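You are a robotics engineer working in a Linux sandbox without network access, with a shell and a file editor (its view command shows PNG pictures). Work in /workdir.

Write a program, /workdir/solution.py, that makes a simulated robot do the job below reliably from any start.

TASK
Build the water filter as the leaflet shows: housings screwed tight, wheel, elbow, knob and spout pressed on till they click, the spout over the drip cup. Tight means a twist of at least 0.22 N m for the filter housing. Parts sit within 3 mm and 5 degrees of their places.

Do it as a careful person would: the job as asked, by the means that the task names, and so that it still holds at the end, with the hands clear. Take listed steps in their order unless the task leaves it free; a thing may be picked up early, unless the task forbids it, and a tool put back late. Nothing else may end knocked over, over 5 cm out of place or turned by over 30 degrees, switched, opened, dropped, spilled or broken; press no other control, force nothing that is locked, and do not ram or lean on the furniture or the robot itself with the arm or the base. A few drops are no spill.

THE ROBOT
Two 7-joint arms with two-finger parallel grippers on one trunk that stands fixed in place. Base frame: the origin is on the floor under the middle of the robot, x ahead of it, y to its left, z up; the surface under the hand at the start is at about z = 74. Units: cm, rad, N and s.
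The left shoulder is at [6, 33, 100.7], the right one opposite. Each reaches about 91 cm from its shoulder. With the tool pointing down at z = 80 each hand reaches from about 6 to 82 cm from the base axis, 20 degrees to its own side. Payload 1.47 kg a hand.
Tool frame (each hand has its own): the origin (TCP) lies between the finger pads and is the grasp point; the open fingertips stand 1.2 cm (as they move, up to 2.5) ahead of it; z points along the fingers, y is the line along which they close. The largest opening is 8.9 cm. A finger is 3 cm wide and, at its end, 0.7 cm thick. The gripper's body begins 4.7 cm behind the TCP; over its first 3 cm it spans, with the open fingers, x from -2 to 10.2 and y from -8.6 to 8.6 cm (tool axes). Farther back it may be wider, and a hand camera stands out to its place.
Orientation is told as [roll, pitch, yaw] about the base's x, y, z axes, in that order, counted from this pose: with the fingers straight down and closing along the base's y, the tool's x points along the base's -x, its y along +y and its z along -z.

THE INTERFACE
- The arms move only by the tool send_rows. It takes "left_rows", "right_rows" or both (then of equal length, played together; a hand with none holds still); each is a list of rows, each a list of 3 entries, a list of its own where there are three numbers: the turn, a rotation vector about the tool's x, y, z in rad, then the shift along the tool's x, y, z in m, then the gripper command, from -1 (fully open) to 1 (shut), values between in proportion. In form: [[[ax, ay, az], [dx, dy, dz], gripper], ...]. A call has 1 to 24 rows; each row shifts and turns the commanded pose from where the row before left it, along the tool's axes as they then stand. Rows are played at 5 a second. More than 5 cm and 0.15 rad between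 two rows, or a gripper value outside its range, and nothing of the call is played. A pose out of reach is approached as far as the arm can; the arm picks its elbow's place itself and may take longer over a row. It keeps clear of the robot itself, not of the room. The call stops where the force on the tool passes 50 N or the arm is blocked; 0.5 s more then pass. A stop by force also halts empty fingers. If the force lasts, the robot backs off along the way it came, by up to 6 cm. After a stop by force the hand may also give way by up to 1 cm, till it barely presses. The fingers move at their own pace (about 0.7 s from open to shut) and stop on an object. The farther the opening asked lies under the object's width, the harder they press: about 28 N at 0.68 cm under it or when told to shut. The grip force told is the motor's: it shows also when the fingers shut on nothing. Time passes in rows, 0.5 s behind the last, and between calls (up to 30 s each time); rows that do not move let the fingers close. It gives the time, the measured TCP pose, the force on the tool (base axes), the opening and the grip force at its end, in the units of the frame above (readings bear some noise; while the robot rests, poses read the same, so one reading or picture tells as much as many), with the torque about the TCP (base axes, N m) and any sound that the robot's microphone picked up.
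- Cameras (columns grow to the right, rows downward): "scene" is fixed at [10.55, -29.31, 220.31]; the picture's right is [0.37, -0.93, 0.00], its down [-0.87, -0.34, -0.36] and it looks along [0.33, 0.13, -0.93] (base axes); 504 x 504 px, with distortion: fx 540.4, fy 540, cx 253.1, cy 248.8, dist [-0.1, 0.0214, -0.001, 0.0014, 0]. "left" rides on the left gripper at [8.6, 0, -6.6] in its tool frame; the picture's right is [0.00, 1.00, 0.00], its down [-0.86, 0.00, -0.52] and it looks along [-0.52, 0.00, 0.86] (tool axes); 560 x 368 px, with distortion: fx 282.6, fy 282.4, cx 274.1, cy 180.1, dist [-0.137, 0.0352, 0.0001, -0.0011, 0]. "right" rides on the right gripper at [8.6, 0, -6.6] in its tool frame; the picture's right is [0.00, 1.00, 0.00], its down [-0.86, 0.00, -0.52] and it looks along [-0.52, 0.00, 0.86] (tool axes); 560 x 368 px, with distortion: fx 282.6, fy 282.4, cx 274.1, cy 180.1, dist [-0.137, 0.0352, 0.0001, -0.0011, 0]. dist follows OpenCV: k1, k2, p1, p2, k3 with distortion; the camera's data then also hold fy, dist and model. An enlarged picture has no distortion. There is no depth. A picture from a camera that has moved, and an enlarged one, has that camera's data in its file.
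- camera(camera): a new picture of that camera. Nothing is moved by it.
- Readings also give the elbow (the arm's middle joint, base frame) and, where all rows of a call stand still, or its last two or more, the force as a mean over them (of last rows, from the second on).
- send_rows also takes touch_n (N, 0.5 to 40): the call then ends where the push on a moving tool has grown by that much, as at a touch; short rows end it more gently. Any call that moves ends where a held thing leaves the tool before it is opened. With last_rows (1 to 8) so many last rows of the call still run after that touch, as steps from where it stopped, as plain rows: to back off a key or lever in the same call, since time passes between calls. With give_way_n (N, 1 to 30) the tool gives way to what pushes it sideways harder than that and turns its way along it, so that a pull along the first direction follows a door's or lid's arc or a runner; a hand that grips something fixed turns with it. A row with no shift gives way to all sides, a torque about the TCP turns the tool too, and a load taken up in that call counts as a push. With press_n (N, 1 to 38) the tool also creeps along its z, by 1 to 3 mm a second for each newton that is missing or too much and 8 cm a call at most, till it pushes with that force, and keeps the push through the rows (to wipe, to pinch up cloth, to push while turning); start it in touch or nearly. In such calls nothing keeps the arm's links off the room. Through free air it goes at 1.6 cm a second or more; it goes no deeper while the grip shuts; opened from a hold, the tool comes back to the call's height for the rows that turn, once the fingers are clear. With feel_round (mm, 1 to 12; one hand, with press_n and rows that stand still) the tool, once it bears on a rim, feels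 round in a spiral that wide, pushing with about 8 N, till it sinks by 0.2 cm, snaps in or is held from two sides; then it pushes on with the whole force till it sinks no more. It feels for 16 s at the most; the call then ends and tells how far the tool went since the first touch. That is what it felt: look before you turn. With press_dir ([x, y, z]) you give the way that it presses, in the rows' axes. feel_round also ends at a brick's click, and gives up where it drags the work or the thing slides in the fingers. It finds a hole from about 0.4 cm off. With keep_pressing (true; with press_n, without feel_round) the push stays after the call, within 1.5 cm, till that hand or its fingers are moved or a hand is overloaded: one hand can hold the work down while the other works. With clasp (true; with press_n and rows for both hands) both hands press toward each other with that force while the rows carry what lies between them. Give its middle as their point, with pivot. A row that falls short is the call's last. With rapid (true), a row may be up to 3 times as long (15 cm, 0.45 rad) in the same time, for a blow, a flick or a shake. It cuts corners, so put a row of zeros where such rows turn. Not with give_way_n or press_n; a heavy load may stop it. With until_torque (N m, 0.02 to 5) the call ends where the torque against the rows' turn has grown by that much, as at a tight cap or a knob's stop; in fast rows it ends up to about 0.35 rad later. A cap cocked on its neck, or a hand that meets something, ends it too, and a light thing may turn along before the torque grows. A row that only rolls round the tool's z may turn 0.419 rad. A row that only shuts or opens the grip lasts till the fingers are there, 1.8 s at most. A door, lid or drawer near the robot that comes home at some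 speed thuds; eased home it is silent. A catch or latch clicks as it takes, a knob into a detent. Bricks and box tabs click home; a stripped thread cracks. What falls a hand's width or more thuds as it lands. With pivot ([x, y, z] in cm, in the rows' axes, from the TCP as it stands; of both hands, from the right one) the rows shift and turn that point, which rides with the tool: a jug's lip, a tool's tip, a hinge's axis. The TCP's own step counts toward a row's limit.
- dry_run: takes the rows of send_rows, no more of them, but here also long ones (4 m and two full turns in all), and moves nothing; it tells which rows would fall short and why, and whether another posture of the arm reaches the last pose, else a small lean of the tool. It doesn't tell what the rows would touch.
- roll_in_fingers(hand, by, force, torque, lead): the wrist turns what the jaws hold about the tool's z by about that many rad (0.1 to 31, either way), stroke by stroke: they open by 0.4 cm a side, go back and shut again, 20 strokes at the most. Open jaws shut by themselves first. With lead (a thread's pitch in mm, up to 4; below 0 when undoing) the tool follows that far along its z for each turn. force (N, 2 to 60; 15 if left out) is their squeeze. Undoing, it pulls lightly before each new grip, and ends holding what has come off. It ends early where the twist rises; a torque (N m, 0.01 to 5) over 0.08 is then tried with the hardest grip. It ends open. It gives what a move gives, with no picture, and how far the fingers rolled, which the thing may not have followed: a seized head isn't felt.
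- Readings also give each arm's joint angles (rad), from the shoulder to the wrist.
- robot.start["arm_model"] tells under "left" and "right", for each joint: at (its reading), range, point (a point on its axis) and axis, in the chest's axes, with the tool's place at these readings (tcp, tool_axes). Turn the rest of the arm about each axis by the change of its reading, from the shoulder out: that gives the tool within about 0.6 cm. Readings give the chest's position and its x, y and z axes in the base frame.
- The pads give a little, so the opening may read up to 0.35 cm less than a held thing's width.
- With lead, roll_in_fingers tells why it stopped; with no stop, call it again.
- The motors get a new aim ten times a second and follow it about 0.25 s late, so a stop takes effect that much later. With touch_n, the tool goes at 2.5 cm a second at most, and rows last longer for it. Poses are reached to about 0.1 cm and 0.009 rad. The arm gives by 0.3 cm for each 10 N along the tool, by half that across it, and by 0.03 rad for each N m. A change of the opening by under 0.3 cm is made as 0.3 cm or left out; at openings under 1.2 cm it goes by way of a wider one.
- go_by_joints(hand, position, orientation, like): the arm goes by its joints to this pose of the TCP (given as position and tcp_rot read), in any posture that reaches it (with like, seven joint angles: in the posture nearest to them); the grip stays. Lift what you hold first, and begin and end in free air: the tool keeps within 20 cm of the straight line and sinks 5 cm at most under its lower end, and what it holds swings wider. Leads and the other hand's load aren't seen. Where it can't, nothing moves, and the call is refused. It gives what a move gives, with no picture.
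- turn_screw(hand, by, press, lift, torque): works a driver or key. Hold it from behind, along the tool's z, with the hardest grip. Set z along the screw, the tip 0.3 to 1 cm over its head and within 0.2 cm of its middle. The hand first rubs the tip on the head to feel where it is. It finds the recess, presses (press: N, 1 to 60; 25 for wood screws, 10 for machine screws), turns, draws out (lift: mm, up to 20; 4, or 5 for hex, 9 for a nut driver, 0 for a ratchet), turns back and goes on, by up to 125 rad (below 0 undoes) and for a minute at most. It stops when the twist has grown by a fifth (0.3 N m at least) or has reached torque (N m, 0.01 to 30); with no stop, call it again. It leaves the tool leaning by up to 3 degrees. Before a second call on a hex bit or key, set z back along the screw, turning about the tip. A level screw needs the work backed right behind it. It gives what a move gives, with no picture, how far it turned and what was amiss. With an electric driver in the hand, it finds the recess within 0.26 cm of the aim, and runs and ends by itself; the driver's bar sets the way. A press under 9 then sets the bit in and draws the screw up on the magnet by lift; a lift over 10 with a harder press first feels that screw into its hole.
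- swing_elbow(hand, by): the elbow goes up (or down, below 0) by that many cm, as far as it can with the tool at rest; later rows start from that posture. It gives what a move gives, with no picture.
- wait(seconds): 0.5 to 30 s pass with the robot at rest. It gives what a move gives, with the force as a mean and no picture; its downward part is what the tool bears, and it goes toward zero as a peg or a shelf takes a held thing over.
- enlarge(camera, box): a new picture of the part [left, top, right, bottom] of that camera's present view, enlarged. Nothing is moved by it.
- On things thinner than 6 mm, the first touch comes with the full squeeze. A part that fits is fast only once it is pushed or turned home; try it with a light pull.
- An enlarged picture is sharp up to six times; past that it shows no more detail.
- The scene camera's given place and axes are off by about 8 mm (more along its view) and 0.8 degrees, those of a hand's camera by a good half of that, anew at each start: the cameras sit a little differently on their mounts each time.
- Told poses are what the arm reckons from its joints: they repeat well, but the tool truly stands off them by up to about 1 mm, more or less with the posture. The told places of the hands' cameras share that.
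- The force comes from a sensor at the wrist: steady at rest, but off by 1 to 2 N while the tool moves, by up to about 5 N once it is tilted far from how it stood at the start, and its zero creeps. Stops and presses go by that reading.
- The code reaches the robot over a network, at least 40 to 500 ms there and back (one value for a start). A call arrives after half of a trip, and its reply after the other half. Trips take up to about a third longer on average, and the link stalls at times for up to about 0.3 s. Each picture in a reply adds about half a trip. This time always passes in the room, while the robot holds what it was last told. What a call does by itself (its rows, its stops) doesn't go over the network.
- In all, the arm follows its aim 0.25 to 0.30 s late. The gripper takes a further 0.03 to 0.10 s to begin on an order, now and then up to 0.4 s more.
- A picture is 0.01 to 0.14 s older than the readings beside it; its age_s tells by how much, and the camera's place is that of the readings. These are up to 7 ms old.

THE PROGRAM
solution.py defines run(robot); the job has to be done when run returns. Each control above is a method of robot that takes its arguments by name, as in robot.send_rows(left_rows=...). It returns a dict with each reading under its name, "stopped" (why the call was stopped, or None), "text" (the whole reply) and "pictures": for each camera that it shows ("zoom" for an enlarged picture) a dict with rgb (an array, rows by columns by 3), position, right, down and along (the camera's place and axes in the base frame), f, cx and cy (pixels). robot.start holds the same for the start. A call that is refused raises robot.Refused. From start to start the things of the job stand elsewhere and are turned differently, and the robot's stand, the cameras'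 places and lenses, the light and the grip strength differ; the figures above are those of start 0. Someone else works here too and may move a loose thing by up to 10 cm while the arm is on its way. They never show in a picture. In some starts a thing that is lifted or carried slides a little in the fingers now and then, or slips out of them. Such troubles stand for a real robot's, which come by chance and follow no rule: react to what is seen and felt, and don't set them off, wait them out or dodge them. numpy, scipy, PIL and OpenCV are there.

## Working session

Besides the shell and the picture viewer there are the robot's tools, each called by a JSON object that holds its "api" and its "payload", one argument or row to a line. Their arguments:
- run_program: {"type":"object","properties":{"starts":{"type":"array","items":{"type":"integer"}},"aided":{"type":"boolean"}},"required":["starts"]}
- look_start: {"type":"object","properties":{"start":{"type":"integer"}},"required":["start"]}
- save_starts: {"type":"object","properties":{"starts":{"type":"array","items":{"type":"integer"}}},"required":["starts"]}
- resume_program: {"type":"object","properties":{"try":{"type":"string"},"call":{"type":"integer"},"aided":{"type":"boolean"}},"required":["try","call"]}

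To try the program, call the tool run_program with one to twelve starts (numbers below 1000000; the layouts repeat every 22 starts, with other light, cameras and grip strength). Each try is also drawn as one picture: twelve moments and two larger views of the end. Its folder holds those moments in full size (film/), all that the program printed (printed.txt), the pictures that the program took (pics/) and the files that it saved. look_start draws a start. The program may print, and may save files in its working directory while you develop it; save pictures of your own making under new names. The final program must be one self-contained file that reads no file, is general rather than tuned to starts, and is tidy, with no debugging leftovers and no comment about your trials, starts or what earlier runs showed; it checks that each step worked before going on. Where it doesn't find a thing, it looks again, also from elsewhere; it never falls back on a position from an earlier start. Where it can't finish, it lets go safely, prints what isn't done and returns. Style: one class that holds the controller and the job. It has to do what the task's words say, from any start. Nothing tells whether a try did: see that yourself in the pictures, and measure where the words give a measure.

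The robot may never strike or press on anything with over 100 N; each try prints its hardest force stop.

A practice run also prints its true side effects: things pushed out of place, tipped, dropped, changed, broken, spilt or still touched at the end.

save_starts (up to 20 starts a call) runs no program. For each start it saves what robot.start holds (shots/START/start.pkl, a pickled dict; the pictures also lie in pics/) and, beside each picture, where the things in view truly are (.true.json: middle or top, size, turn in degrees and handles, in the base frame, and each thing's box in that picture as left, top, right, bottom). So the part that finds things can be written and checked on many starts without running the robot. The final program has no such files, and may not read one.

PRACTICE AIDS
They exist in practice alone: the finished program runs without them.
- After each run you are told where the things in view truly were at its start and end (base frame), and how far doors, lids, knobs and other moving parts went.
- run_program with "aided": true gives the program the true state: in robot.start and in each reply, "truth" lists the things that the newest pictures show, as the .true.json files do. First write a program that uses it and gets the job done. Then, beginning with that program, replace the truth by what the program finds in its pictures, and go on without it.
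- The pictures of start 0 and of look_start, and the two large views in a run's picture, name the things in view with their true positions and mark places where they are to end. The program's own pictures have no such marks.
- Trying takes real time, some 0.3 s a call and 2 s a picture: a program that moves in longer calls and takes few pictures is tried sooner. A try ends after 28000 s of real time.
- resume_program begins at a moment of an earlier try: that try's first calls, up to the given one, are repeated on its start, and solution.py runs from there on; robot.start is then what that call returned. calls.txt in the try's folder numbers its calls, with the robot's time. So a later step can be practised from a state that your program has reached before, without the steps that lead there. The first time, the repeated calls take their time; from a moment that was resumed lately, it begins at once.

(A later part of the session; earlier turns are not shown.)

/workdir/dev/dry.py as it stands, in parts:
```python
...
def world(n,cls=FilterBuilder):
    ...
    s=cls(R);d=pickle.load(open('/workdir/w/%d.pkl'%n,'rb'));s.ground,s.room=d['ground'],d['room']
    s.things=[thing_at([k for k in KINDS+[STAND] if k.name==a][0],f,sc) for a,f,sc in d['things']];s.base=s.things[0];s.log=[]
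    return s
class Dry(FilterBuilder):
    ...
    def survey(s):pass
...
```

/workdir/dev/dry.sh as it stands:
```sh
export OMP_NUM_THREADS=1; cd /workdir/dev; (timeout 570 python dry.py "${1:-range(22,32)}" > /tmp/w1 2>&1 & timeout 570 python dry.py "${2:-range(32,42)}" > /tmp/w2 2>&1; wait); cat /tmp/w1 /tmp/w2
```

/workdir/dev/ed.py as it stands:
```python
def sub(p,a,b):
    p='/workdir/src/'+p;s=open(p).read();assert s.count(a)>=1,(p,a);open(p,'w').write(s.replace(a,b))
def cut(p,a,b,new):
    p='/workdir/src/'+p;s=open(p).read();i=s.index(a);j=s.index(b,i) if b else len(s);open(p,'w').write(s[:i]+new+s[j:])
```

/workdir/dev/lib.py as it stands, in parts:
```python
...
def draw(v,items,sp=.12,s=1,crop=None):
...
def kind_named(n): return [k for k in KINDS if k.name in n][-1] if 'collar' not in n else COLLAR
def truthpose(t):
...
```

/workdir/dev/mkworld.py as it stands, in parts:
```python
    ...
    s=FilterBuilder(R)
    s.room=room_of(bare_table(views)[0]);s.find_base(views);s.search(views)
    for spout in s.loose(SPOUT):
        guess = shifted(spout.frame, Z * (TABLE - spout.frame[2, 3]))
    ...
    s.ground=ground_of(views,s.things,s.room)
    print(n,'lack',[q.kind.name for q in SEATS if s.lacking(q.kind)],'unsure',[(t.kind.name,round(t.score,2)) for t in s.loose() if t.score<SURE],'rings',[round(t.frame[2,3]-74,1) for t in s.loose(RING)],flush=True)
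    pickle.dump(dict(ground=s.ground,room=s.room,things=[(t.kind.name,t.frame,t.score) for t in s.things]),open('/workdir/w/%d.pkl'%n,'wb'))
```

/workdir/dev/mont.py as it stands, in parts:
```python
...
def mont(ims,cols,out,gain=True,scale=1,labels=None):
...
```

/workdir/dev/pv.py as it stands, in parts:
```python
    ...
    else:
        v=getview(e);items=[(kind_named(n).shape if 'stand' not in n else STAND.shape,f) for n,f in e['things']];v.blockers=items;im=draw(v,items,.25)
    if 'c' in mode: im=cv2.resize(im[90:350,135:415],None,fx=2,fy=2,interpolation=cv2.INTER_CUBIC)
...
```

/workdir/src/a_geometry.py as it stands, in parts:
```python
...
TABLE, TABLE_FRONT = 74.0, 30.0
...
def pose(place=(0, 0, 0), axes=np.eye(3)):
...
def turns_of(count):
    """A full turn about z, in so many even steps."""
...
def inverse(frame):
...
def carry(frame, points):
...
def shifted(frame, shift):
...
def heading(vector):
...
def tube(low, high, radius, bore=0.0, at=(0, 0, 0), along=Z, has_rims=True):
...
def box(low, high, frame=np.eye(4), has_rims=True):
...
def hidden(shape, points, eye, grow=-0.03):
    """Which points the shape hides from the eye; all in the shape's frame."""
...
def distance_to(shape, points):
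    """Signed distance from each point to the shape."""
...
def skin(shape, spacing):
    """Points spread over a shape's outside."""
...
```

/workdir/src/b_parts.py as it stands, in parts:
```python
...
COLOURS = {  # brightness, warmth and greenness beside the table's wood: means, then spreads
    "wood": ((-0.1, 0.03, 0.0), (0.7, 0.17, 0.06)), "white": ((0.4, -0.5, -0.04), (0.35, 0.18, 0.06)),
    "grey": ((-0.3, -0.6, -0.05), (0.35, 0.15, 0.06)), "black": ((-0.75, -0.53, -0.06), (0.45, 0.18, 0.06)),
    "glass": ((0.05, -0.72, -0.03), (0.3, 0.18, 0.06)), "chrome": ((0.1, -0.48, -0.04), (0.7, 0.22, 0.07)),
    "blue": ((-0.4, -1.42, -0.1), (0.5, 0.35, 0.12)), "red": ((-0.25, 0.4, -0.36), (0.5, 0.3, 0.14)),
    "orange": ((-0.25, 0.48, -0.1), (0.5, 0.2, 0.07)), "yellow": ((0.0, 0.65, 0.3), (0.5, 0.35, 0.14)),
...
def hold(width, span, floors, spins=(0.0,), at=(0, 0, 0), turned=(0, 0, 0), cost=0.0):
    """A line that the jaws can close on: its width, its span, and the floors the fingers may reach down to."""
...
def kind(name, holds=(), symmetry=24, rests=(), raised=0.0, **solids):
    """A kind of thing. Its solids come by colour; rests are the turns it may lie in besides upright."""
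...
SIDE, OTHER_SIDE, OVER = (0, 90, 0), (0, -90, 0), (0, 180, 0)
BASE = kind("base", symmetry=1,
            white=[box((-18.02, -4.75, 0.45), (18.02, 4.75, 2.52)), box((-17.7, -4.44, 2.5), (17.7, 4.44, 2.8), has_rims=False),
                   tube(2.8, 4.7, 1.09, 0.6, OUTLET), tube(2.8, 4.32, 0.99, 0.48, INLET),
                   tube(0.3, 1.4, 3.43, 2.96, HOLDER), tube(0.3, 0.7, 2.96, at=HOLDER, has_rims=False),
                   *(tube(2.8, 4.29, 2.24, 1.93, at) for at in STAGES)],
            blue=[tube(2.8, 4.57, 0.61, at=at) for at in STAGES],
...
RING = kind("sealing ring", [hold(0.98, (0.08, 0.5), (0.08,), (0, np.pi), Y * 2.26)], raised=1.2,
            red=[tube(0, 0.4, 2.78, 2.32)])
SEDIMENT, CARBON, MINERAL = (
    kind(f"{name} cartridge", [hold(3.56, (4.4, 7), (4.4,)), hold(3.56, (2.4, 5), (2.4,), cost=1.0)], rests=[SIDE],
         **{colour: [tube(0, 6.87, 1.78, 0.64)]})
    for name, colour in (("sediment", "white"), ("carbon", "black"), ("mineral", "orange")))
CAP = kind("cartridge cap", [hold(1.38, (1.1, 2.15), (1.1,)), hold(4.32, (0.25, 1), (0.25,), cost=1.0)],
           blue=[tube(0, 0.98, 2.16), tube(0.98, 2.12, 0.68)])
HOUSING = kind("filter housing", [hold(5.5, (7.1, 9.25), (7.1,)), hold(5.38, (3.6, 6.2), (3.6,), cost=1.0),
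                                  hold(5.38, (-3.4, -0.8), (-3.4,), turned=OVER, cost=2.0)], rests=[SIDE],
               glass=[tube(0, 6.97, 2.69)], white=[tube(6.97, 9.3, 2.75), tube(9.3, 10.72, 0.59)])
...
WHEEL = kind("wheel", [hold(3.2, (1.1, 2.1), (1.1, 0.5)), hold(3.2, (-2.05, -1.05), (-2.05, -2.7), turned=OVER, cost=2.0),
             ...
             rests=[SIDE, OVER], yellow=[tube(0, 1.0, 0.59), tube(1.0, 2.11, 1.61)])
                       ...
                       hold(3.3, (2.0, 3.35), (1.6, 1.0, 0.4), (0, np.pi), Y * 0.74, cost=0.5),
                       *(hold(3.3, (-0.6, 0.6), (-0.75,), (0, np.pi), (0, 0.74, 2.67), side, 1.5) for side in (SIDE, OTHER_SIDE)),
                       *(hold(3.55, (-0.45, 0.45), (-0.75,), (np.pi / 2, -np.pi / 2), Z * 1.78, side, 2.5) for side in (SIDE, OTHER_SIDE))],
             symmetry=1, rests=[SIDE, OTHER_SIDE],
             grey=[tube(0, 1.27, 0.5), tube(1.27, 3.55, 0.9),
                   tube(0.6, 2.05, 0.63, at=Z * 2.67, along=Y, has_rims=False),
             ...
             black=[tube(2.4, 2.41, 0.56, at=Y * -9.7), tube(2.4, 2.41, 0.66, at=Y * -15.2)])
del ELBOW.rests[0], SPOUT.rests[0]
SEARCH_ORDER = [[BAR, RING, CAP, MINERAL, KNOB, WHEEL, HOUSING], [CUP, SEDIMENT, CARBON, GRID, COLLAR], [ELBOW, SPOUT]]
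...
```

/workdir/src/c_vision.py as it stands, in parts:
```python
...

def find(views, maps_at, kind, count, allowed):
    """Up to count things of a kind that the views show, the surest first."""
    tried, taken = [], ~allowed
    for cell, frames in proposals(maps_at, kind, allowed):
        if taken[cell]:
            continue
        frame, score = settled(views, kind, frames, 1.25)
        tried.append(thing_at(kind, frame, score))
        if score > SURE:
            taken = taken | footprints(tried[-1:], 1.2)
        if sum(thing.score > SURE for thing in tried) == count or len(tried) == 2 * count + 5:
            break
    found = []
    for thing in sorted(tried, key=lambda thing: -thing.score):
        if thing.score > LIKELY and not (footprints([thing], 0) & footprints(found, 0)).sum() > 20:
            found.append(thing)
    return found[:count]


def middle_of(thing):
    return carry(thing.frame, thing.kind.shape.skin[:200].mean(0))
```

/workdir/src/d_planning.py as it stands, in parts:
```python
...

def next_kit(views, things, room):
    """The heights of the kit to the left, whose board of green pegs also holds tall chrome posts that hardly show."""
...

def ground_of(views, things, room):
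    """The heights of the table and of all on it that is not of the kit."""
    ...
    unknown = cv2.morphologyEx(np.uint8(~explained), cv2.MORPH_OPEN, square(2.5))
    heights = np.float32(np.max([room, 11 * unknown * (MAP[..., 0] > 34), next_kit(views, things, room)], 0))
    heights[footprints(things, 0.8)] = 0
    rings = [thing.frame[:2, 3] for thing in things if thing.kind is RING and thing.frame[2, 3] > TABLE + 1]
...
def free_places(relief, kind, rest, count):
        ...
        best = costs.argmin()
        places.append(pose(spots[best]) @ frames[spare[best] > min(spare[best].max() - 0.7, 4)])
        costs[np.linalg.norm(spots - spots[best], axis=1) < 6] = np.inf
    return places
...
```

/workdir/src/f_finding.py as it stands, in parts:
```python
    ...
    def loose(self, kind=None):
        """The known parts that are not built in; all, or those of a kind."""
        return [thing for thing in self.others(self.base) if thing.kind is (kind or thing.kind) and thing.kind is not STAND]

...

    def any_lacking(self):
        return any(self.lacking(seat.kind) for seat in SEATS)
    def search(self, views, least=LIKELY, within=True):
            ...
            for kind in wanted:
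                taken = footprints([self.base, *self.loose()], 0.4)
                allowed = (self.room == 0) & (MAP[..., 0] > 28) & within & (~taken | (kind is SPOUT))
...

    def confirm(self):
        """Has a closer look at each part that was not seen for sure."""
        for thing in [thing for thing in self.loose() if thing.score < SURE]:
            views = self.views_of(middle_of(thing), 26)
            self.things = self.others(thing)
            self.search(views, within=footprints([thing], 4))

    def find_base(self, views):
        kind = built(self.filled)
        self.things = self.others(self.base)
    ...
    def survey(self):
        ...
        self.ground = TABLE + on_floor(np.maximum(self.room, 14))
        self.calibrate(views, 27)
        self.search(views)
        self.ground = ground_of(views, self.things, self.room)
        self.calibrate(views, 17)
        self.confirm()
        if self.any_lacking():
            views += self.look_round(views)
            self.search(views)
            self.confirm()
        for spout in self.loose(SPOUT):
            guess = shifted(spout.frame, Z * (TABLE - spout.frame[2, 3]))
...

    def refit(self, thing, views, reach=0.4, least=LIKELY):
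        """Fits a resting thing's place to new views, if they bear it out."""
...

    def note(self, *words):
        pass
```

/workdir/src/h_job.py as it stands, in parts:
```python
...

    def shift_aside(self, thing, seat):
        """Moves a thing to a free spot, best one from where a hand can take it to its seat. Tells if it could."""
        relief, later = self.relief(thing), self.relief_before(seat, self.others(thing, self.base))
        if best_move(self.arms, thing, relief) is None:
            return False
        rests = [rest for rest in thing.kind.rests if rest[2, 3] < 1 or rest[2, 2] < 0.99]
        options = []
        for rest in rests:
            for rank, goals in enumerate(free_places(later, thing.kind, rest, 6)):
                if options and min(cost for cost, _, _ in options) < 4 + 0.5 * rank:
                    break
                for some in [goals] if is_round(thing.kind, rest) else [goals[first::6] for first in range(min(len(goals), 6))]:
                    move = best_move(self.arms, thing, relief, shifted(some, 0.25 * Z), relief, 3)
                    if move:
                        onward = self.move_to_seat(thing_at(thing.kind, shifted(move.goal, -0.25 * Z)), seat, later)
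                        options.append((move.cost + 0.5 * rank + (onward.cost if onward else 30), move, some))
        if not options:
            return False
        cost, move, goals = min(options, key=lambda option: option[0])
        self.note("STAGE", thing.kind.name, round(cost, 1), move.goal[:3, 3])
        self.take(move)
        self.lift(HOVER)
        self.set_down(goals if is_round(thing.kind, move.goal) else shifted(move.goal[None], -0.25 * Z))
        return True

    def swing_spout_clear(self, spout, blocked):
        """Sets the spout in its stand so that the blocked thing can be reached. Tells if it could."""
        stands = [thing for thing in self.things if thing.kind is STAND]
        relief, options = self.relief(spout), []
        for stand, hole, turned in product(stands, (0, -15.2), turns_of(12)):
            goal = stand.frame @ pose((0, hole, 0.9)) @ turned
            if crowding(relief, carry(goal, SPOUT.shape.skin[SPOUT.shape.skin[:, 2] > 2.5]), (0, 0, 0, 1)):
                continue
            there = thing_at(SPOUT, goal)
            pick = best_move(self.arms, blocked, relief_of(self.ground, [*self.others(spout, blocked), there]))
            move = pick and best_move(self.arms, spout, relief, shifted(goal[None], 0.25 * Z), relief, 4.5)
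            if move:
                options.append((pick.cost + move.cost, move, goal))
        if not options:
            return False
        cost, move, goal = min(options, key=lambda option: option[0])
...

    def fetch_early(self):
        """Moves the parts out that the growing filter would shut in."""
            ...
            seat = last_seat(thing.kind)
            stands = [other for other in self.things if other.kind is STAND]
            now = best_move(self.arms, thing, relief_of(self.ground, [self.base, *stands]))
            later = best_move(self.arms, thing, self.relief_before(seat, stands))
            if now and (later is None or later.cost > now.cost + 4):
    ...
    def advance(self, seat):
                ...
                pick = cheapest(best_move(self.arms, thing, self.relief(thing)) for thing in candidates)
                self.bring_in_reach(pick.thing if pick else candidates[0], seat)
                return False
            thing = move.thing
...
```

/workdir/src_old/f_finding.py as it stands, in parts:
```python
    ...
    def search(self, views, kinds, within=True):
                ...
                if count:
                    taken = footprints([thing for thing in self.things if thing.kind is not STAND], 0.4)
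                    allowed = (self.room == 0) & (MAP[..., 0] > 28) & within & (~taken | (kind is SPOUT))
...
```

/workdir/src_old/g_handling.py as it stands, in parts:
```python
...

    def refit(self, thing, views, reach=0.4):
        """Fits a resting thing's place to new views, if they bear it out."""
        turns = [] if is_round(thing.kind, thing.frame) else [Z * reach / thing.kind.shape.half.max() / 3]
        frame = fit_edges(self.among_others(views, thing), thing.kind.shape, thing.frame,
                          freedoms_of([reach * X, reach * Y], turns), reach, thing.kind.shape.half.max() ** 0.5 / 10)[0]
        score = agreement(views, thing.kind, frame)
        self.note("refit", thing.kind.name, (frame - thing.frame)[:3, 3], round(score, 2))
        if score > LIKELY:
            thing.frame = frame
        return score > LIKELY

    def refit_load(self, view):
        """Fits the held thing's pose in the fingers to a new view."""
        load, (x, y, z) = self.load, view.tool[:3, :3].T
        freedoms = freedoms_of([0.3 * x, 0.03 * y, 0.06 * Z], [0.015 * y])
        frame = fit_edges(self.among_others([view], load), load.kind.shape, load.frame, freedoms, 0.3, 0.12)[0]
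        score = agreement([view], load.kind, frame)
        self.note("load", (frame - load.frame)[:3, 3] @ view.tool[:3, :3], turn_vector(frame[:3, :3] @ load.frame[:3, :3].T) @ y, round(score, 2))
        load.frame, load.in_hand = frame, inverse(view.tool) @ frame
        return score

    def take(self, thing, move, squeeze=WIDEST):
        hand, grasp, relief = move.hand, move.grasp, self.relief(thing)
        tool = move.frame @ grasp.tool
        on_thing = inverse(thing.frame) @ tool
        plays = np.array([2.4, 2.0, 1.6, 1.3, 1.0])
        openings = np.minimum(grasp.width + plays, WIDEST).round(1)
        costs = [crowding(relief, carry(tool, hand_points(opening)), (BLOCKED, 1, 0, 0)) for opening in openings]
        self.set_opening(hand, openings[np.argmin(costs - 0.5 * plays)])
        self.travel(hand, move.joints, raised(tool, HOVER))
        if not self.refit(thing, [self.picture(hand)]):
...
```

```bash
cd /workdir/dev; cat > /tmp/e.py <<'E'
import sys; sys.path.insert(0,'/workdir/dev')
from ed import *
sub('b_parts.py','del ELBOW.rests[0]','''NEXT_KIT = kind("kit next to the filter's", symmetry=1, wood=[box((-1.7, -4.9, 0), (6.6, 16, 2.4))],
                green=[tube(2.4, 7.7, 0.5, at=Y * y) for y in (0, 6, 12)],
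                chrome=[tube(2.4, top, radius, at=(4.7, y, 0), has_rims=False)
                        for top, radius in ((10, 1.3), (14.9, 0.7)) for y in (-3.1, 2.9, 8.9)],
                white=[box((12.6, -8.2, 0), (21.1, -3.8, 8.2)), box((12.5, 0.1, 0), (24.7, 16, 1.5))])
del ELBOW.rests[0]''')
sub('b_parts.py','''for side in (SIDE, OTHER_SIDE))],
             symmetry=1''','''for side in (SIDE, OTHER_SIDE)),
                       *(hold(width, (-0.35, 0.35), (-0.75,), (spin, spin + np.pi), at, side, 3.0) for side in (SIDE, OTHER_SIDE)
                         for width, spin, at in ((1.0, 0, Z * 0.35), (1.46, np.pi / 2, (0, 1.9, 2.67))))],
             symmetry=1''')
cut('d_planning.py','def next_kit','def ground_of','''def next_kit(views, room):
    """The kit to the left, if its green pegs show; its tall chrome posts hardly do."""
    green = cv2.blur(colour_maps(views, [], room)(6)[list(COLOURS).index("green")], (2, 2))
    pegs = MAP[(green > 70) & (MAP[..., 1] > 30) & (MAP[..., 0] < 66)]
    if not len(pegs):
        return []
    guess = pose((np.median(pegs[:, 0]), pegs[:, 1].min() + 1, TABLE))
    return [thing_at(NEXT_KIT, *settled(views, NEXT_KIT, [guess], 3.0))]


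''')
sub('d_planning.py','''    heights = np.float32(np.max([room, 11 * unknown * (MAP[..., 0] > 34), next_kit(views, things, room)], 0))
''','''    corner = [thing.frame[:2, 3] + (-8, 6) for thing in things if thing.kind is NEXT_KIT] + [(46, 44)]
    heights = np.float32(np.max([room, 11 * unknown * (MAP[..., 0] > 34), 16.5 * (MAP > corner[0]).all(-1)], 0))
''')
sub('f_finding.py','''if thing.kind is (kind or thing.kind) and thing.kind is not STAND]''','''if thing.kind is (kind or thing.kind) and thing.kind.grasps]''')
sub('f_finding.py','''self.others(self.base) if thing.kind is (kind''','''self.things if thing.kind is (kind''')
sub('f_finding.py','''        self.calibrate(views, 27)
''','''        self.calibrate(views, 27)
        self.things += next_kit(self.among_others(views), self.room)
''')
sub('f_finding.py','''taken = footprints([self.base, *self.loose()], 0.4)''','''taken = footprints([thing for thing in self.things if thing.kind is not STAND], 0.4)''')
cut('f_finding.py','    def confirm','    def find_base','''    def confirm(self):
        """Has a closer look at the parts that were not seen for sure."""
        doubtful = [thing for thing in self.loose() if thing.score < SURE]
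        looks = [(self.views_of(middle_of(thing), 26), footprints([thing], 4)) for thing in doubtful]
        self.things = self.others(*doubtful)
        for least, (views, within) in product((SURE, LIKELY), looks):
            self.search(views, least, within)

''')
sub('h_job.py','''stands = [other for other in self.things if other.kind is STAND]
            now = best_move(self.arms, thing, relief_of(self.ground, [self.base, *stands]))
            later = best_move(self.arms, thing, self.relief_before(seat, stands))''','''fixed = self.others(self.base, *self.loose())
            now = best_move(self.arms, thing, relief_of(self.ground, [self.base, *fixed]))
            later = best_move(self.arms, thing, self.relief_before(seat, fixed))''')
E
python /tmp/e.py; python - <<'E'
p='/workdir/dev/mkworld.py';s=open(p).read()
s=s.replace("s.search(views)\n","""nk=next_kit(s.among_others(views),s.room);s.things+=nk;s.search(views);bad=[]
    for t in s.loose():
        tr=[truthpose(u) for u in L['truth'] if t.kind.name in u['name'] and kind_named(u['name']) is t.kind]
        tr=[thing_at(*u) for u in tr]
        if len(tr)==1 and t.kind not in (HOUSING,RING,CAP) and np.linalg.norm((middle_of(t)-middle_of(tr[0]))[:2])>1 and t.kind not in (SPOUT,ELBOW): bad.append(t.kind.name);t.frame=tr[0].frame
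""")
s=s.replace("'rings',[round(t.frame[2,3]-74,1) for t in s.loose(RING)]","'wrong',bad,'kit',nk[0].frame[:2,3],round(heading(nk[0].frame[:,0]),3),round(nk[0].score,2)").replace("round(t.score,2))","float(round(t.score,2)))")
open(p,'w').write(s)
p='/workdir/dev/dry.py';s=open(p).read();open(p,'w').write(s.replace('KINDS+[STAND]','KINDS+[STAND,NEXT_KIT]'))
p='/workdir/dev/pv.py';s=open(p).read();open(p,'w').write(s.replace("kind_named(n).shape if 'stand' not in n else STAND.shape","STAND.shape if 'stand' in n else NEXT_KIT.shape if 'next' in n else kind_named(n).shape"))
E
(python mkworld.py "range(22,32)" > /tmp/w1 2>&1 & python mkworld.py "range(32,42)" > /tmp/w2 2>&1; wait); cat /tmp/w1 /tmp/w2
```

```text
22 lack [] unsure [('spout', 0.3)] wrong [] kit [54.448 39.893] -0.003 0.62
23 lack [] unsure [('elbow', 0.38), ('spout', 0.39)] wrong [] kit [54.426 44.953] 0.004 0.6
24 lack [] unsure [] wrong [] kit [54.588 49.91 ] 0.001 0.61
25 lack [] unsure [('elbow', 0.48)] wrong [] kit [54.567 49.927] 0.003 0.57
26 lack [] unsure [] wrong [] kit [54.364 49.875] 0.005 0.59
27 lack [] unsure [('sediment cartridge', 0.42), ('drip grid', 0.34), ('spout collar', 0.39)] wrong ['sediment cartridge', 'drip grid', 'spout collar'] kit [54.483 50.219] -0.012 0.59
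28 lack [] unsure [('elbow', 0.49)] wrong [] kit [54.53  49.815] 0.002 0.6
29 lack [] unsure [] wrong [] kit [54.538 50.077] -0.005 0.58
30 lack [] unsure [] wrong [] kit [54.499 50.065] -0.01 0.6
31 lack [] unsure [('sediment cartridge', 0.33), ('drip grid', 0.35), ('elbow', 0.37)] wrong ['sediment cartridge', 'drip grid'] kit [54.532 49.824] -0.0 0.55
32 lack [] unsure [('elbow', 0.49)] wrong [] kit [54.622 49.97 ] 0.001 0.6
33 lack [] unsure [('wheel', 0.46)] wrong [] kit [54.438 44.957] -0.0 0.58
34 lack [] unsure [('elbow', 0.47)] wrong [] kit [54.48  49.956] -0.001 0.6
35 lack [] unsure [('elbow', 0.48)] wrong [] kit [54.562 50.031] -0.006 0.6
36 lack [] unsure [('elbow', 0.43)] wrong [] kit [54.56  49.853] 0.002 0.59
37 lack [] unsure [] wrong [] kit [54.425 49.863] 0.002 0.62
38 lack [] unsure [('elbow', 0.48)] wrong [] kit [54.668 49.83 ] 0.008 0.6
39 lack [] unsure [('elbow', 0.41)] wrong [] kit [54.429 45.049] -0.005 0.58
40 lack [] unsure [('cartridge cap', 0.5), ('elbow', 0.48), ('spout', 0.36)] wrong [] kit [54.609 39.825] 0.014 0.54
41 lack [] unsure [('elbow', 0.49)] wrong [] kit [54.631 49.921] -0.005 0.59
```

```bash
cd /workdir/dev; cat > /tmp/t.py <<'E'
import sys; sys.path.insert(0,'/workdir/dev')
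from dry import *
ims=[]
for n in (31,27):
    L,vs,ls=survey(n);s=world(n)
    for k in (SEDIMENT,GRID,COLLAR):
        t=s.loose(k)[0];s.among_others(vs,t);f,sc=settled(vs,k,[t.frame],1.0);b=best_views(vs,f,k)
        print(n,k.name,t.frame[:3,3],f[:3,3],round(sc,2),[round(agreement([v],k,f),2) for v in b])
        for v in b[:2]:
            ims.append(draw(v,[(k.shape,f)],.3,3,(250,250)))
            sh=~hidden(k.shape,k.shape.skin[:200],carry(inverse(f),v.told[:3,3]));print('   ',colours_at(v,pixels_of(v,carry(f,k.shape.skin[:200][sh])))[0].mean(0).round())
mont(ims,6,'/workdir/v/a.png');print(list(COLOURS))
E
python /tmp/t.py
```

```text
31 sediment cartridge [49.    31.8   74.065] [49.051 31.729 74.065] 0.72 [np.float64(0.88), np.float64(0.64), np.float64(0.55)]
    [  8. 174.  16.   8.  27. 192.   1.   0.   0.   0.   1.]
    [ 15. 130.  21.  17.  22. 182.   1.   0.   0.   0.   1.]
31 drip grid [ 42.8  -35.8   74.05] [ 42.916 -35.705  74.05 ] 0.71 [np.float64(0.71), np.float64(0.68), np.float64(0.71)]
    [ 77. 106.  20.   8.  38. 119.   2.   1.   2.   3.   1.]
    [ 62. 114.  26.  10.  51. 128.   2.   1.   2.   3.   1.]
31 spout collar [44.172 -3.583 74.   ] [44.158 -3.594 74.   ] 0.73 [np.float64(0.68), np.float64(0.63), np.float64(0.89)]
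    [ 79.  94.  15.   7.  26. 107.   1.   1.   2.   4.   1.]
    [ 91.  97.  15.   7.  31. 107.   1.   1.   3.   4.   1.]
27 sediment cartridge [41.5   26.2   74.065] [41.414 26.403 74.065] 0.73 [np.float64(0.89), np.float64(0.61), np.float64(0.67)]
    [  2. 156.   6.   3.  13. 168.   0.   0.   0.   0.   0.]
    [ 15. 109.  31.  27.  26. 185.   1.   0.   0.   0.   2.]
27 drip grid [ 63.   -37.2   74.05] [ 62.913 -37.161  74.05 ] 0.81 [np.float64(0.8), np.float64(0.73), np.float64(0.9)]
    [ 62. 120.  26.  10.  50. 137.   2.   1.   2.   1.   2.]
    [ 67. 116.  20.   8.  46. 124.   2.   1.   2.   3.   1.]
27 spout collar [ 35.399 -34.801  74.04 ] [ 35.278 -34.971  74.04 ] 0.82 [np.float64(0.88), np.float64(0.75), np.float64(0.79)]
    [ 62. 108.  35.  20.  41. 140.   2.   1.   2.   2.   2.]
    [ 67. 107.  24.  14.  38. 126.   1.   1.   2.   2.   1.]
['wood', 'white', 'grey', 'black', 'glass', 'chrome', 'blue', 'red', 'orange', 'yellow', 'green']
```

View /workdir/v/a.png

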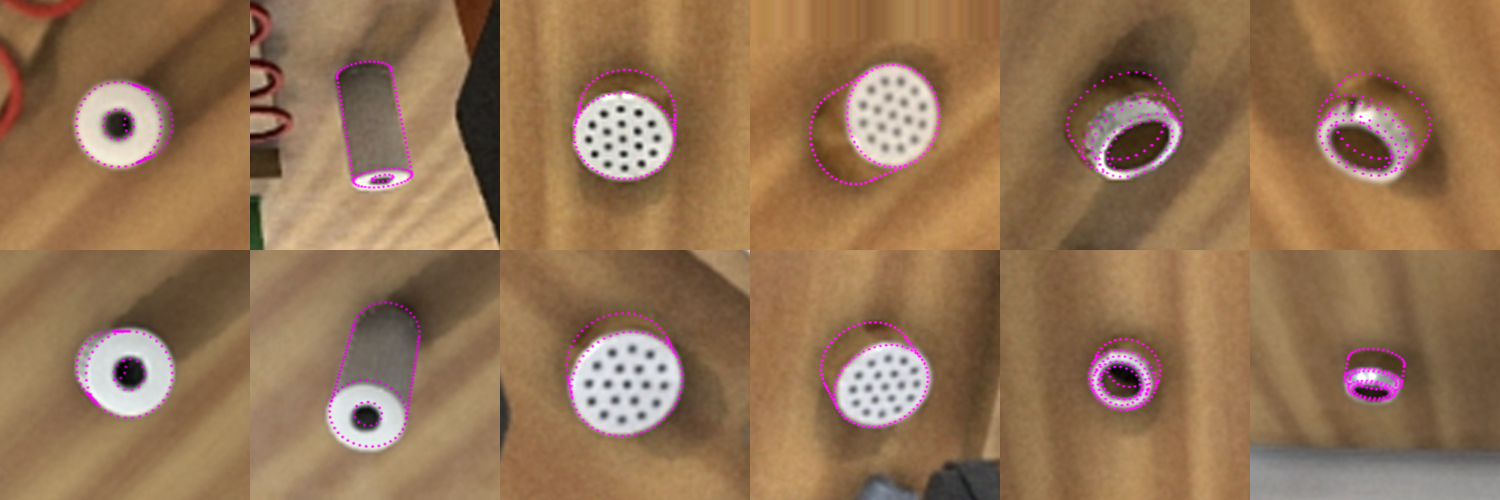

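```bash
cd /workdir/dev; cat > /tmp/t.py <<'E'
import sys; sys.path.insert(0,'/workdir/dev')
from dry import *
for n in (31,27):
    L,vs,ls=survey(n);s=world(n);t=s.loose(SEDIMENT)[0]
    s.things=[u for u in s.things if u.kind not in (SEDIMENT,CARBON,GRID,COLLAR,ELBOW,SPOUT,STAND)]
    m=colour_maps(vs,s.things,s.room);allowed=(s.room==0)&(MAP[...,0]>28)&~footprints(s.things,.4)
    print(n,t.frame[:2,3])
    for i,(c,fr) in enumerate(proposals(m,SEDIMENT,allowed)):
        if i<8 or np.linalg.norm(MAP[c]-t.frame[:2,3])<3: 
            f,sc=settled(s.among_others(vs),SEDIMENT,fr,1.25);print('  ',i,MAP[c],[int(f[2,2]) for f in fr],f[:3,3],round(sc,2))
E
python /tmp/t.py
```

```text
31 [49.  31.8]
   0 [ 43.2 -35.6] [0, 0, 0, 0, 0, 0, 0, 0, 1] [ 47.809 -34.917  75.78 ] 0.33
   1 [78.  -3.2] [1, 0, 0, 0, 0, 0, 0, 0] [76.558 -4.259 75.78 ] 0.15
   2 [99.6 19.6] [0, 0, 0, 0, 0, 0, 0, 0, 1] [100.513  16.634  75.78 ] 0.15
   3 [96.4 38.8] [1, 0, 0, 0, 0, 0, 0, 0] [98.272 37.677 75.78 ] 0.01
   4 [96.4 32.4] [1, 0, 0, 0, 0, 0, 0, 0] [97.654 34.296 75.78 ] 0.04
   5 [96.4 34.4] [1, 0, 0, 0, 0, 0, 0, 0] [98.124 33.283 75.78 ] 0.04
   6 [96.8 22.8] [1, 0, 0, 0, 0, 0, 0, 0] [98.374 19.709 75.78 ] 0.07
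   7 [49.2 31.6] [1, 0, 0, 0, 0, 0, 0, 0] [49.05  31.747 74.   ] 0.72
27 [41.5 26.2]
   0 [ 63.2 -37.2] [0, 0, 0, 0, 0, 0, 0, 0, 1] [ 63.276 -38.021  74.   ] 0.42
   1 [80.  -0.8] [0, 0, 0, 0, 0, 0, 0, 0, 1] [81.118 -3.194 75.78 ] 0.32
   2 [99.6 30.8] [0, 0, 0, 0, 0, 0, 0, 0, 1] [100.018  27.162  75.78 ] 0.07
   3 [99.6 36. ] [0, 0, 0, 0, 0, 0, 0, 0, 1] [96.334 33.595 75.78 ] 0.09
   4 [99.6 39.6] [0, 0, 0, 0, 0, 0, 0, 0, 1] [99.391 36.738 75.78 ] 0.1
   5 [96.4 21.6] [1, 0, 0, 0, 0, 0, 0, 0] [99.478 18.989 75.78 ] 0.11
   6 [99.6 46. ] [0, 0, 0, 0, 0, 0, 0, 0, 1] [99.499 49.607 75.78 ] 0.13
   7 [77.6 -2.8] [1, 0, 0, 0, 0, 0, 0, 0] [75.209 -5.072 75.78 ] 0.15
   17 [40.8 27.6] [0, 0, 0, 0, 0, 1, 0, 0] [41.407 26.401 74.   ] 0.73
```

```bash
cd /workdir/dev; cat > /tmp/e.py <<'E'
import sys; sys.path.insert(0,'/workdir/dev')
from ed import *
cut('c_vision.py','def find(','def middle_of','''def find(views, maps_at, kind, count, allowed):
    """The likely places of things of a kind, the surest first; the search ends once count are sure."""
    tried, taken = [], ~allowed
    for cell, frames in proposals(maps_at, kind, allowed):
        if taken[cell]:
            continue
        tried.append(thing_at(kind, *settled(views, kind, frames, 1.25)))
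        if tried[-1].score > SURE:
            taken = taken | footprints(tried[-1:], 1.2)
        if sum(thing.score > SURE for thing in tried) == count or len(tried) == 25:
            break
    return sorted((thing for thing in tried if thing.score > LIKELY), key=lambda thing: -thing.score)


def overlaps(thing, things):
    """Whether a thing would stand in the same place as one of the others."""
    points = carry(thing.frame, thing.kind.shape.skin[:200])
    return any(np.mean(distance_to(other.kind.shape, carry(inverse(other.frame), points)) < 0.3) > 0.25 for other in things)


''')
cut('f_finding.py','    def any_lacking','    def find_base','''    def in_doubt(self):
        return any(self.lacking(seat.kind) for seat in SEATS) or any(thing.score < SURE for thing in self.loose())

    def accept(self, found):
        """Adds the best of these finds, as far as parts are lacking."""
        for thing in sorted(found, key=lambda thing: -thing.score):
            if self.lacking(thing.kind) and not overlaps(thing, self.loose()):
                self.things.append(thing)

    def search(self, views, within=True):
        """Adds those of the lacking parts that the views show for sure, and returns all likely finds."""
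        likely = []
        for group in SEARCH_ORDER:
            wanted = [kind for kind in group if self.lacking(kind)]
            maps_at = colour_maps(views, self.things, self.room) if wanted else None
            for kind in wanted:
                taken = footprints([thing for thing in self.things if thing.kind is not STAND], 0.4)
                allowed = (self.room == 0) & (MAP[..., 0] > 28) & within & (~taken | (kind is SPOUT))
                found = find(self.among_others(views), maps_at, kind, self.lacking(kind), allowed)
                self.note("found", kind.name, *['(%.1f %.1f %.1f) up %.1f s %.2f' % (*t.frame[:3, 3], t.frame[2, 2], t.score) for t in found[:4]])
                self.accept(thing for thing in found if thing.score > SURE)
                likely += found
        return likely

    def confirm(self):
        """Has a closer look at the parts that were not seen for sure."""
        doubtful = [thing for thing in self.loose() if thing.score < SURE]
        looks = [(self.views_of(middle_of(thing), 26), footprints([thing], 4)) for thing in doubtful]
        self.things = self.others(*doubtful)
        self.accept([thing for views, within in looks for thing in self.search(views, within)])

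''')
sub('f_finding.py','''        self.search(views)
        self.ground = ground_of''','''        self.accept(self.search(views))
        self.ground = ground_of''')
sub('f_finding.py','''        if self.any_lacking():
            views += self.look_round(views)
            self.search(views)
            self.confirm()
''','''        if self.in_doubt():
            views += self.look_round(views)
            self.review(views)
''')
cut('f_finding.py','    def refit','    def note','''    def refit(self, thing, views, reach=0.4):
        """Fits a resting thing's place to new views; tells if they bear it out."""
        size = thing.kind.shape.half.max()
        turns = [] if is_round(thing.kind, thing.frame) else [Z * reach / size / 3]
        frame = fit_edges(self.among_others(views, thing), thing.kind.shape, thing.frame,
                          freedoms_of([reach * X, reach * Y], turns), reach, min(size ** 0.5 / 10, 0.25))[0]
        score = agreement(views, thing.kind, frame)
        self.note("refit", thing.kind.name, (frame - thing.frame)[:3, 3], round(score, 2))
        thing.frame, thing.score = (frame, max(score, thing.score)) if score > LIKELY else (thing.frame, score)
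        return score > LIKELY

    def review(self, views):
        """Checks what is known against the views, and searches anew for all parts in doubt."""
        for thing in [self.base, *self.loose()]:
            points = carry(thing.frame, thing.kind.shape.skin[:30])
            showing = [view for view in self.among_others(views, thing) if unblocked(view, points).mean() > 0.6]
            if showing and not self.refit(thing, best_views(showing, thing.frame, thing.kind)) and thing is self.base:
                self.find_base(views)
        doubtful = [thing for thing in self.loose() if thing.score < SURE]
        self.things = self.others(*doubtful)
        self.accept(self.search(views) + doubtful)
        self.confirm()

    def look_again(self, point):
        """Brings what is known up to date: round the point, and all over the table if a part stays in doubt."""
        self.review(self.views_of(point * (1, 1, 0) + Z * TABLE, 34))
        if self.in_doubt():
            self.review(self.look_round())

''')
cut('h_job.py','    def shift_aside','    def fetch_early','''    def shift_aside(self, thing, seat):
        """Moves a thing to a free spot, best one from where a hand can take it to its seat. Tells if it could."""
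        relief, later = self.relief(thing), self.relief_before(seat, self.others(thing, self.base))
        if best_move(self.arms, thing, relief) is None:
            return False
        rests = [rest for rest in thing.kind.rests if rest[2, 3] < 1 or rest[2, 2] < 0.99]
        options = []
        for rest in rests:
            for rank, goals in enumerate(free_places(later, thing.kind, rest, 6)):
                if options and min(cost for cost, _, _ in options) < 4 + 0.5 * rank:
                    break
                for some in [goals] if is_round(thing.kind, rest) else [goals[first::6] for first in range(min(len(goals), 6))]:
                    move = best_move(self.arms, thing, relief, shifted(some, 0.25 * Z), relief, 3)
                    if move:
                        onward = self.move_to_seat(thing_at(thing.kind, shifted(move.goal, -0.25 * Z)), seat, later)
                        options.append((move.cost + 0.5 * rank + (onward.cost if onward else 30), move, some))
        if not options:
            return False
        cost, move, goals = min(options, key=lambda option: option[0])
        self.note("STAGE", thing.kind.name, round(cost, 1), move.goal[:3, 3])
        self.take(move)
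        self.lift(HOVER)
        self.set_down(goals if is_round(thing.kind, move.goal) else shifted(move.goal[None], -0.25 * Z))
        return True

    def swing_spout_clear(self, spout, blocked):
        """Sets the spout in its stand so that the blocked thing can be reached. Tells if it could."""
        stands = [thing for thing in self.things if thing.kind is STAND]
        relief, options = self.relief(spout), []
        for stand, hole, turned in product(stands, (0, -15.2), turns_of(24)):
            goal = stand.frame @ pose((0, hole, 0.9)) @ turned
            points = carry(goal, SPOUT.shape.skin[SPOUT.shape.skin[:, 2] > 2.5])
            if crowding(relief, points, (0, 0, 1, 0)):
                continue
            there = thing_at(SPOUT, goal)
            pick = best_move(self.arms, blocked, relief_of(self.ground, [*self.others(spout, blocked), there]))
            move = pick and best_move(self.arms, spout, relief, shifted(goal[None], 0.25 * Z), relief, 4.5)
            if move:
                to_base = distance_to(BASE.shape, carry(inverse(self.base.frame), points) * (1, 1, 0)).min()
                options.append((pick.cost + move.cost + 0.5 * max(8 - to_base, 0), move, goal))
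        if not options:
            return False
        cost, move, goal = min(options, key=lambda option: option[0])
        self.note("PARK", round(cost, 1), goal[:3, 3])
        self.take(move)
        self.lift(HOVER)
        self.set_down(goal[None], 1.5)
        return True

    def clear_way_to(self, blocked):
        """Moves away a part that keeps the hands from the blocked one. Tells if it could."""
        def distance(other):
            return distance_to(other.kind.shape, carry(inverse(other.frame), [middle_of(blocked)]))[0]

        near = sorted((other for other in self.loose() if other is not blocked and distance(other) < 30), key=distance)
        if best_move(self.arms, blocked, self.relief(blocked)):
            return False
        for count, other in enumerate(near):
            if best_move(self.arms, blocked, self.relief(blocked, *near[:count + 1])):
                if other.kind is SPOUT:
                    return self.swing_spout_clear(other, blocked)
                return self.shift_aside(other, last_seat(other.kind)) or self.clear_way_to(other)
        return False

    def bring_in_reach(self, thing, seat):
        if not self.clear_way_to(thing) and not self.shift_aside(thing, seat):
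            raise Failure(f"no hand can get at the {thing.kind.name}")

''')
sub('h_job.py','''                self.bring_in_reach(pick.thing if pick else candidates[0], seat)
''','''                if not self.clear_way_to(thing_at(seat.kind, shifted(goals_at(self.base, seat)[0], 0.25 * Z))):
                    self.bring_in_reach(pick.thing if pick else candidates[0], seat)
''')
E
python /tmp/e.py; sed -i 's/s.things+=nk;s.search(views)/s.things+=nk;s.accept(s.search(views))/' mkworld.py; export OMP_NUM_THREADS=1; (time python mkworld.py "range(22,32)" > /tmp/w1 2>&1 & python mkworld.py "range(32,42)" > /tmp/w2 2>&1; wait); cat /tmp/w1 /tmp/w2 | cut -d'k' -f2- | sed 's/kit.*//'; sh dry.sh
```

```text
 [] unsure [] wrong [] 
 [] unsure [('elbow', 0.38)] wrong [] 
 [] unsure [] wrong [] 
 [] unsure [('elbow', 0.48)] wrong [] 
 [] unsure [] wrong [] 
 [] unsure [] wrong [] 
 [] unsure [('elbow', 0.49)] wrong [] 
 [] unsure [] wrong [] 
 [] unsure [] wrong [] 
 [] unsure [('elbow', 0.37)] wrong [] 
 [] unsure [('elbow', 0.49)] wrong [] 
 [] unsure [('wheel', 0.46)] wrong [] 
 [] unsure [('elbow', 0.47)] wrong [] 
 [] unsure [('elbow', 0.48)] wrong [] 
 [] unsure [('elbow', 0.43)] wrong [] 
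 [] unsure [] wrong [] 
 [] unsure [('elbow', 0.48)] wrong [] 
 [] unsure [('elbow', 0.41)] wrong [] 
 [] unsure [('cartridge cap', 0.5), ('elbow', 0.48)] wrong [] 
 [] unsure [('elbow', 0.49)] wrong [] 
22 11s barL3/30>(38,4) cartL2/45 housL6/75 elboR5/75 elboL3/30 gridR2/30>(44,0)
23 19s barR2/15>(46,2) ringL0/0>(40,19) housL3/60 housL7/90 elboR3/90>(46,-1) elboR4/75 elboL2/15 wheeR6/90
24 27s barL2/30>(45,2) housL3/45 housL4/60 housL8/90>(50,9) spouR1/15>(71,-28) elboR4/90>(45,0) elboR4/75 elboL2/15 gridR1/15>(44,0)
25 13s barR1/15>(45,4) housL4/60 housL4/60 elboR4/75 elboL2/15 gridR2/15>(44,0)
26 23s barL2/30>(54,3) spouR2/15>(71,-43) elboR9/90>(46,-1) elboR4/75 elboL2/15 wheeR12/30
27 18s housR3/45 housL4/90 housL6/75 spouR1/0>(71,-25) elboR6/45 elboR2/15 wheeR7/30
28 16s barL1/15>(39,-13) housL4/60 housL8/105>(49,3) FAIL no hand can get at the elbow
29 16s barL2/30>(44,-1) ringL0/0>(52,11) cartL2/45 capR3/45 housL9/90 spouR2/15>(72,-42) elboR5/45 elboL2/15
30 11s housL3/45 housL3/60 housL5/90 elboR4/90 elboL2/15 spouR1/15>(70,-28) cupR4/45
31 17s housL4/75 housL5/90 housL7/120>(49,1) elboR4/75 elboL2/15
32 14s capR5/60 housL3/60 housL6/90 elboR3/90 elboL5/0
33 9s housL3/45 housL3/45 FAIL no hand can get at the filter housing
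34 23s spouR1/15>(72,-28) housL3/45 housL4/60 housL6/90 elboR3/105>(50,8) elboL3/90 elboR5/0 gridL4/30>(49,9)
35 22s barL2/15>(52,-0) housL3/45 housL7/90 elboR14/90>(46,6) elboL5/30 elboL2/15
36 25s barL2/15>(44,-0) knobL2/15>(52,0) capR4/45 housL7/75 elboR4/90>(46,1) elboL5/30 elboL2/15
37 26s elboR11/90>(43,-1) cartL3/45 housL3/60 housL3/60 housL5/90 elboR4/75 elboL2/15
38 25s barR1/0>(44,-1) housL6/90 elboR3/90>(46,1) elboL5/30 elboL3/15 spouR1/15>(71,-27) collR11/60 gridR3/30>(44,0)
39 17s housL4/90 housL9/90 housL6/105>(47,3) elboR4/75 elboL2/15 spouR1/15>(73,-33)
40 10s cartL3/45 capR9/60 housL9/90 FAIL no hand can get at the elbow
41 26s barL1/15>(46,-6) capR3/45 housL4/60 housL5/90 housL6/105>(48,5) spouR2/15>(71,-43) elboR6/90>(46,1) elboL5/30 elboL2/15 gridR1/15>(44,0)
real	1m40.616s
user	1m39.724s
sys	0m0.215s
```

```bash
cd /workdir/dev; cat > /tmp/e.py <<'E'
import sys; sys.path.insert(0,'/workdir/dev')
from ed import *
sub('d_planning.py','''        places.append(pose(spots[best]) @ frames[spare[best] > min(spare[best].max() - 0.7, 4)])
''','''        roomy = pose(spots[best]) @ frames[spare[best] > min(spare[best].max() - 0.7, 4)]
        rolls = turns_of(2 if kind.symmetry > 2 and not is_round(kind, rest) else 1)
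        places.append(np.vstack([roomy @ roll for roll in rolls]))
''')
E
python /tmp/e.py; sed -i 's/for n,k in .*/for n,k in eval(sys.argv[1]):/' why.py; python why.py "((28,ELBOW),(40,ELBOW))"; python dry.py "[33]"; python - <<'E'
from dry import *
ims=[]
for n in (28,40):
    L,vs,ls=survey(n);s=world(n);t=s.loose(ELBOW)[0];st=[u for u in s.things if u.kind is STAND][0]
    print(distance_to(STAND.shape,carry(inverse(st.frame)@t.frame,ELBOW.shape.skin)).min(),st.frame[:2,3],s.loose(SPOUT)[0].frame[:2,3])
    for v in best_views(vs,t.frame,ELBOW,2):
        c=pixels_of(v,t.frame[None,:3,3])[0]
        ims.append(cv2.getRectSubPix(draw(v,[(u.kind.shape,u.frame) for u in s.things],.3,3),(380,380),tuple(map(float,c*3))))
mont(ims,4,'/workdir/v/a.png')
E
```

```text
28 wall [ 42.  -49.2]
elbow [ 78.087 -34.959  74.895]
  left reach/fingers/body/ik/ik+hover/arm 0 0 0
  right reach/fingers/body/ik/ik+hover/arm 198 0 0
elbow [ 78.087 -34.959  74.895]
  left reach/fingers/body/ik/ik+hover/arm 0 0 0
  right reach/fingers/body/ik/ik+hover/arm 198 1 1 1 0 0
40 wall [ 42.  -59.2]
elbow [ 73.674 -34.142  74.895]
  left reach/fingers/body/ik/ik+hover/arm 0 0 0
  right reach/fingers/body/ik/ik+hover/arm 126 0 0
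elbow [ 73.674 -34.142  74.895]
  left reach/fingers/body/ik/ik+hover/arm 0 0 0
  right reach/fingers/body/ik/ik+hover/arm 126 0 0
33 12s housL3/45 housL3/45 housL6/120>(43,-5) elboL3/90 elboR2/15 FAIL no hand can get at the wheel
-0.01783715133577246 [ 71.412 -42.747] [ 71.439 -42.538]
0.13595196335272774 [ 71.622 -52.758] [ 71.63  -52.686]
```

View /workdir/v/a.png

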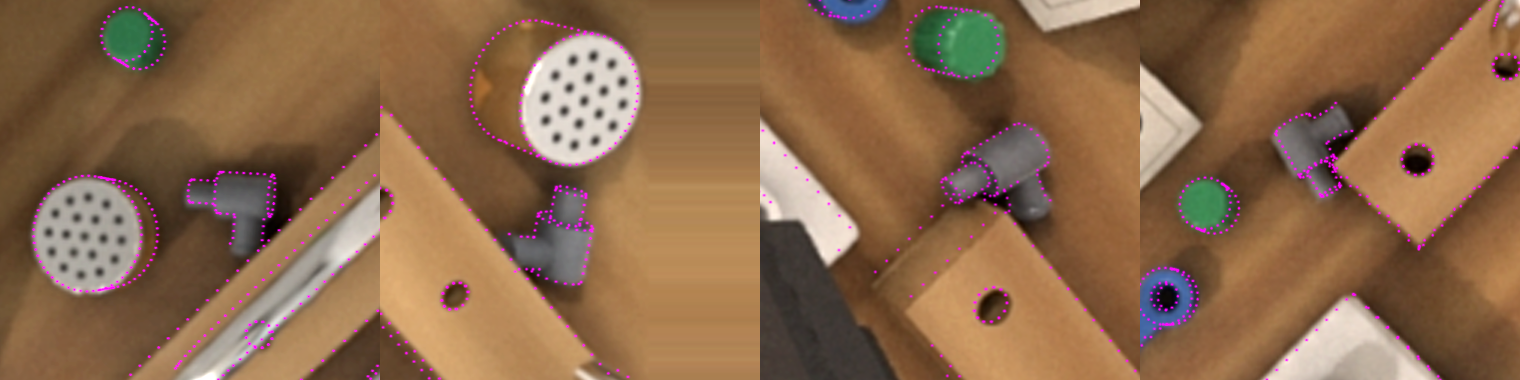

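```bash
cd /workdir/dev; python why.py "((33,WHEEL),)"; python - <<'E'
from dry import *
ims=[]
for n,k in ((33,WHEEL),(26,WHEEL),(27,WHEEL),(35,ELBOW)):
    L,vs,ls=survey(n);s=world(n);t=s.loose(k)[0];print(n,t.frame[:3,2:].T,[(u['centre'],u['tilt']) for u in L['truth'] if k.name in u['name']])
    for v in best_views(vs,t.frame,k,2):
        c=pixels_of(v,t.frame[None,:3,3])[0]
        ims.append(cv2.getRectSubPix(draw(v,[(u.kind.shape,u.frame) for u in s.things],.3,3),(300,300),tuple(map(float,c*3))))
mont(ims,4,'/workdir/v/a.png')
E
```

```text
33 wall [ 42. -54.]
wheel [ 71.484 -32.458  74.   ]
  left reach/fingers/body/ik/ik+hover/arm 0 0 0
  right reach/fingers/body/ik/ik+hover/arm 878 0 0
wheel [ 71.484 -32.458  74.   ]
  left reach/fingers/body/ik/ik+hover/arm 0 0 0
  right reach/fingers/body/ik/ik+hover/arm 878 0 0
33 [[  0.      0.      1.   ]
 [ 71.484 -32.458  74.   ]] []
26 [[  0.      0.      1.   ]
 [ 77.989 -42.844  74.   ]] []
27 [[  0.      0.      1.   ]
 [ 64.652 -15.14   74.   ]] []
35 [[  0.964   0.267   0.   ]
 [ 77.478 -44.707  74.895]] []
```

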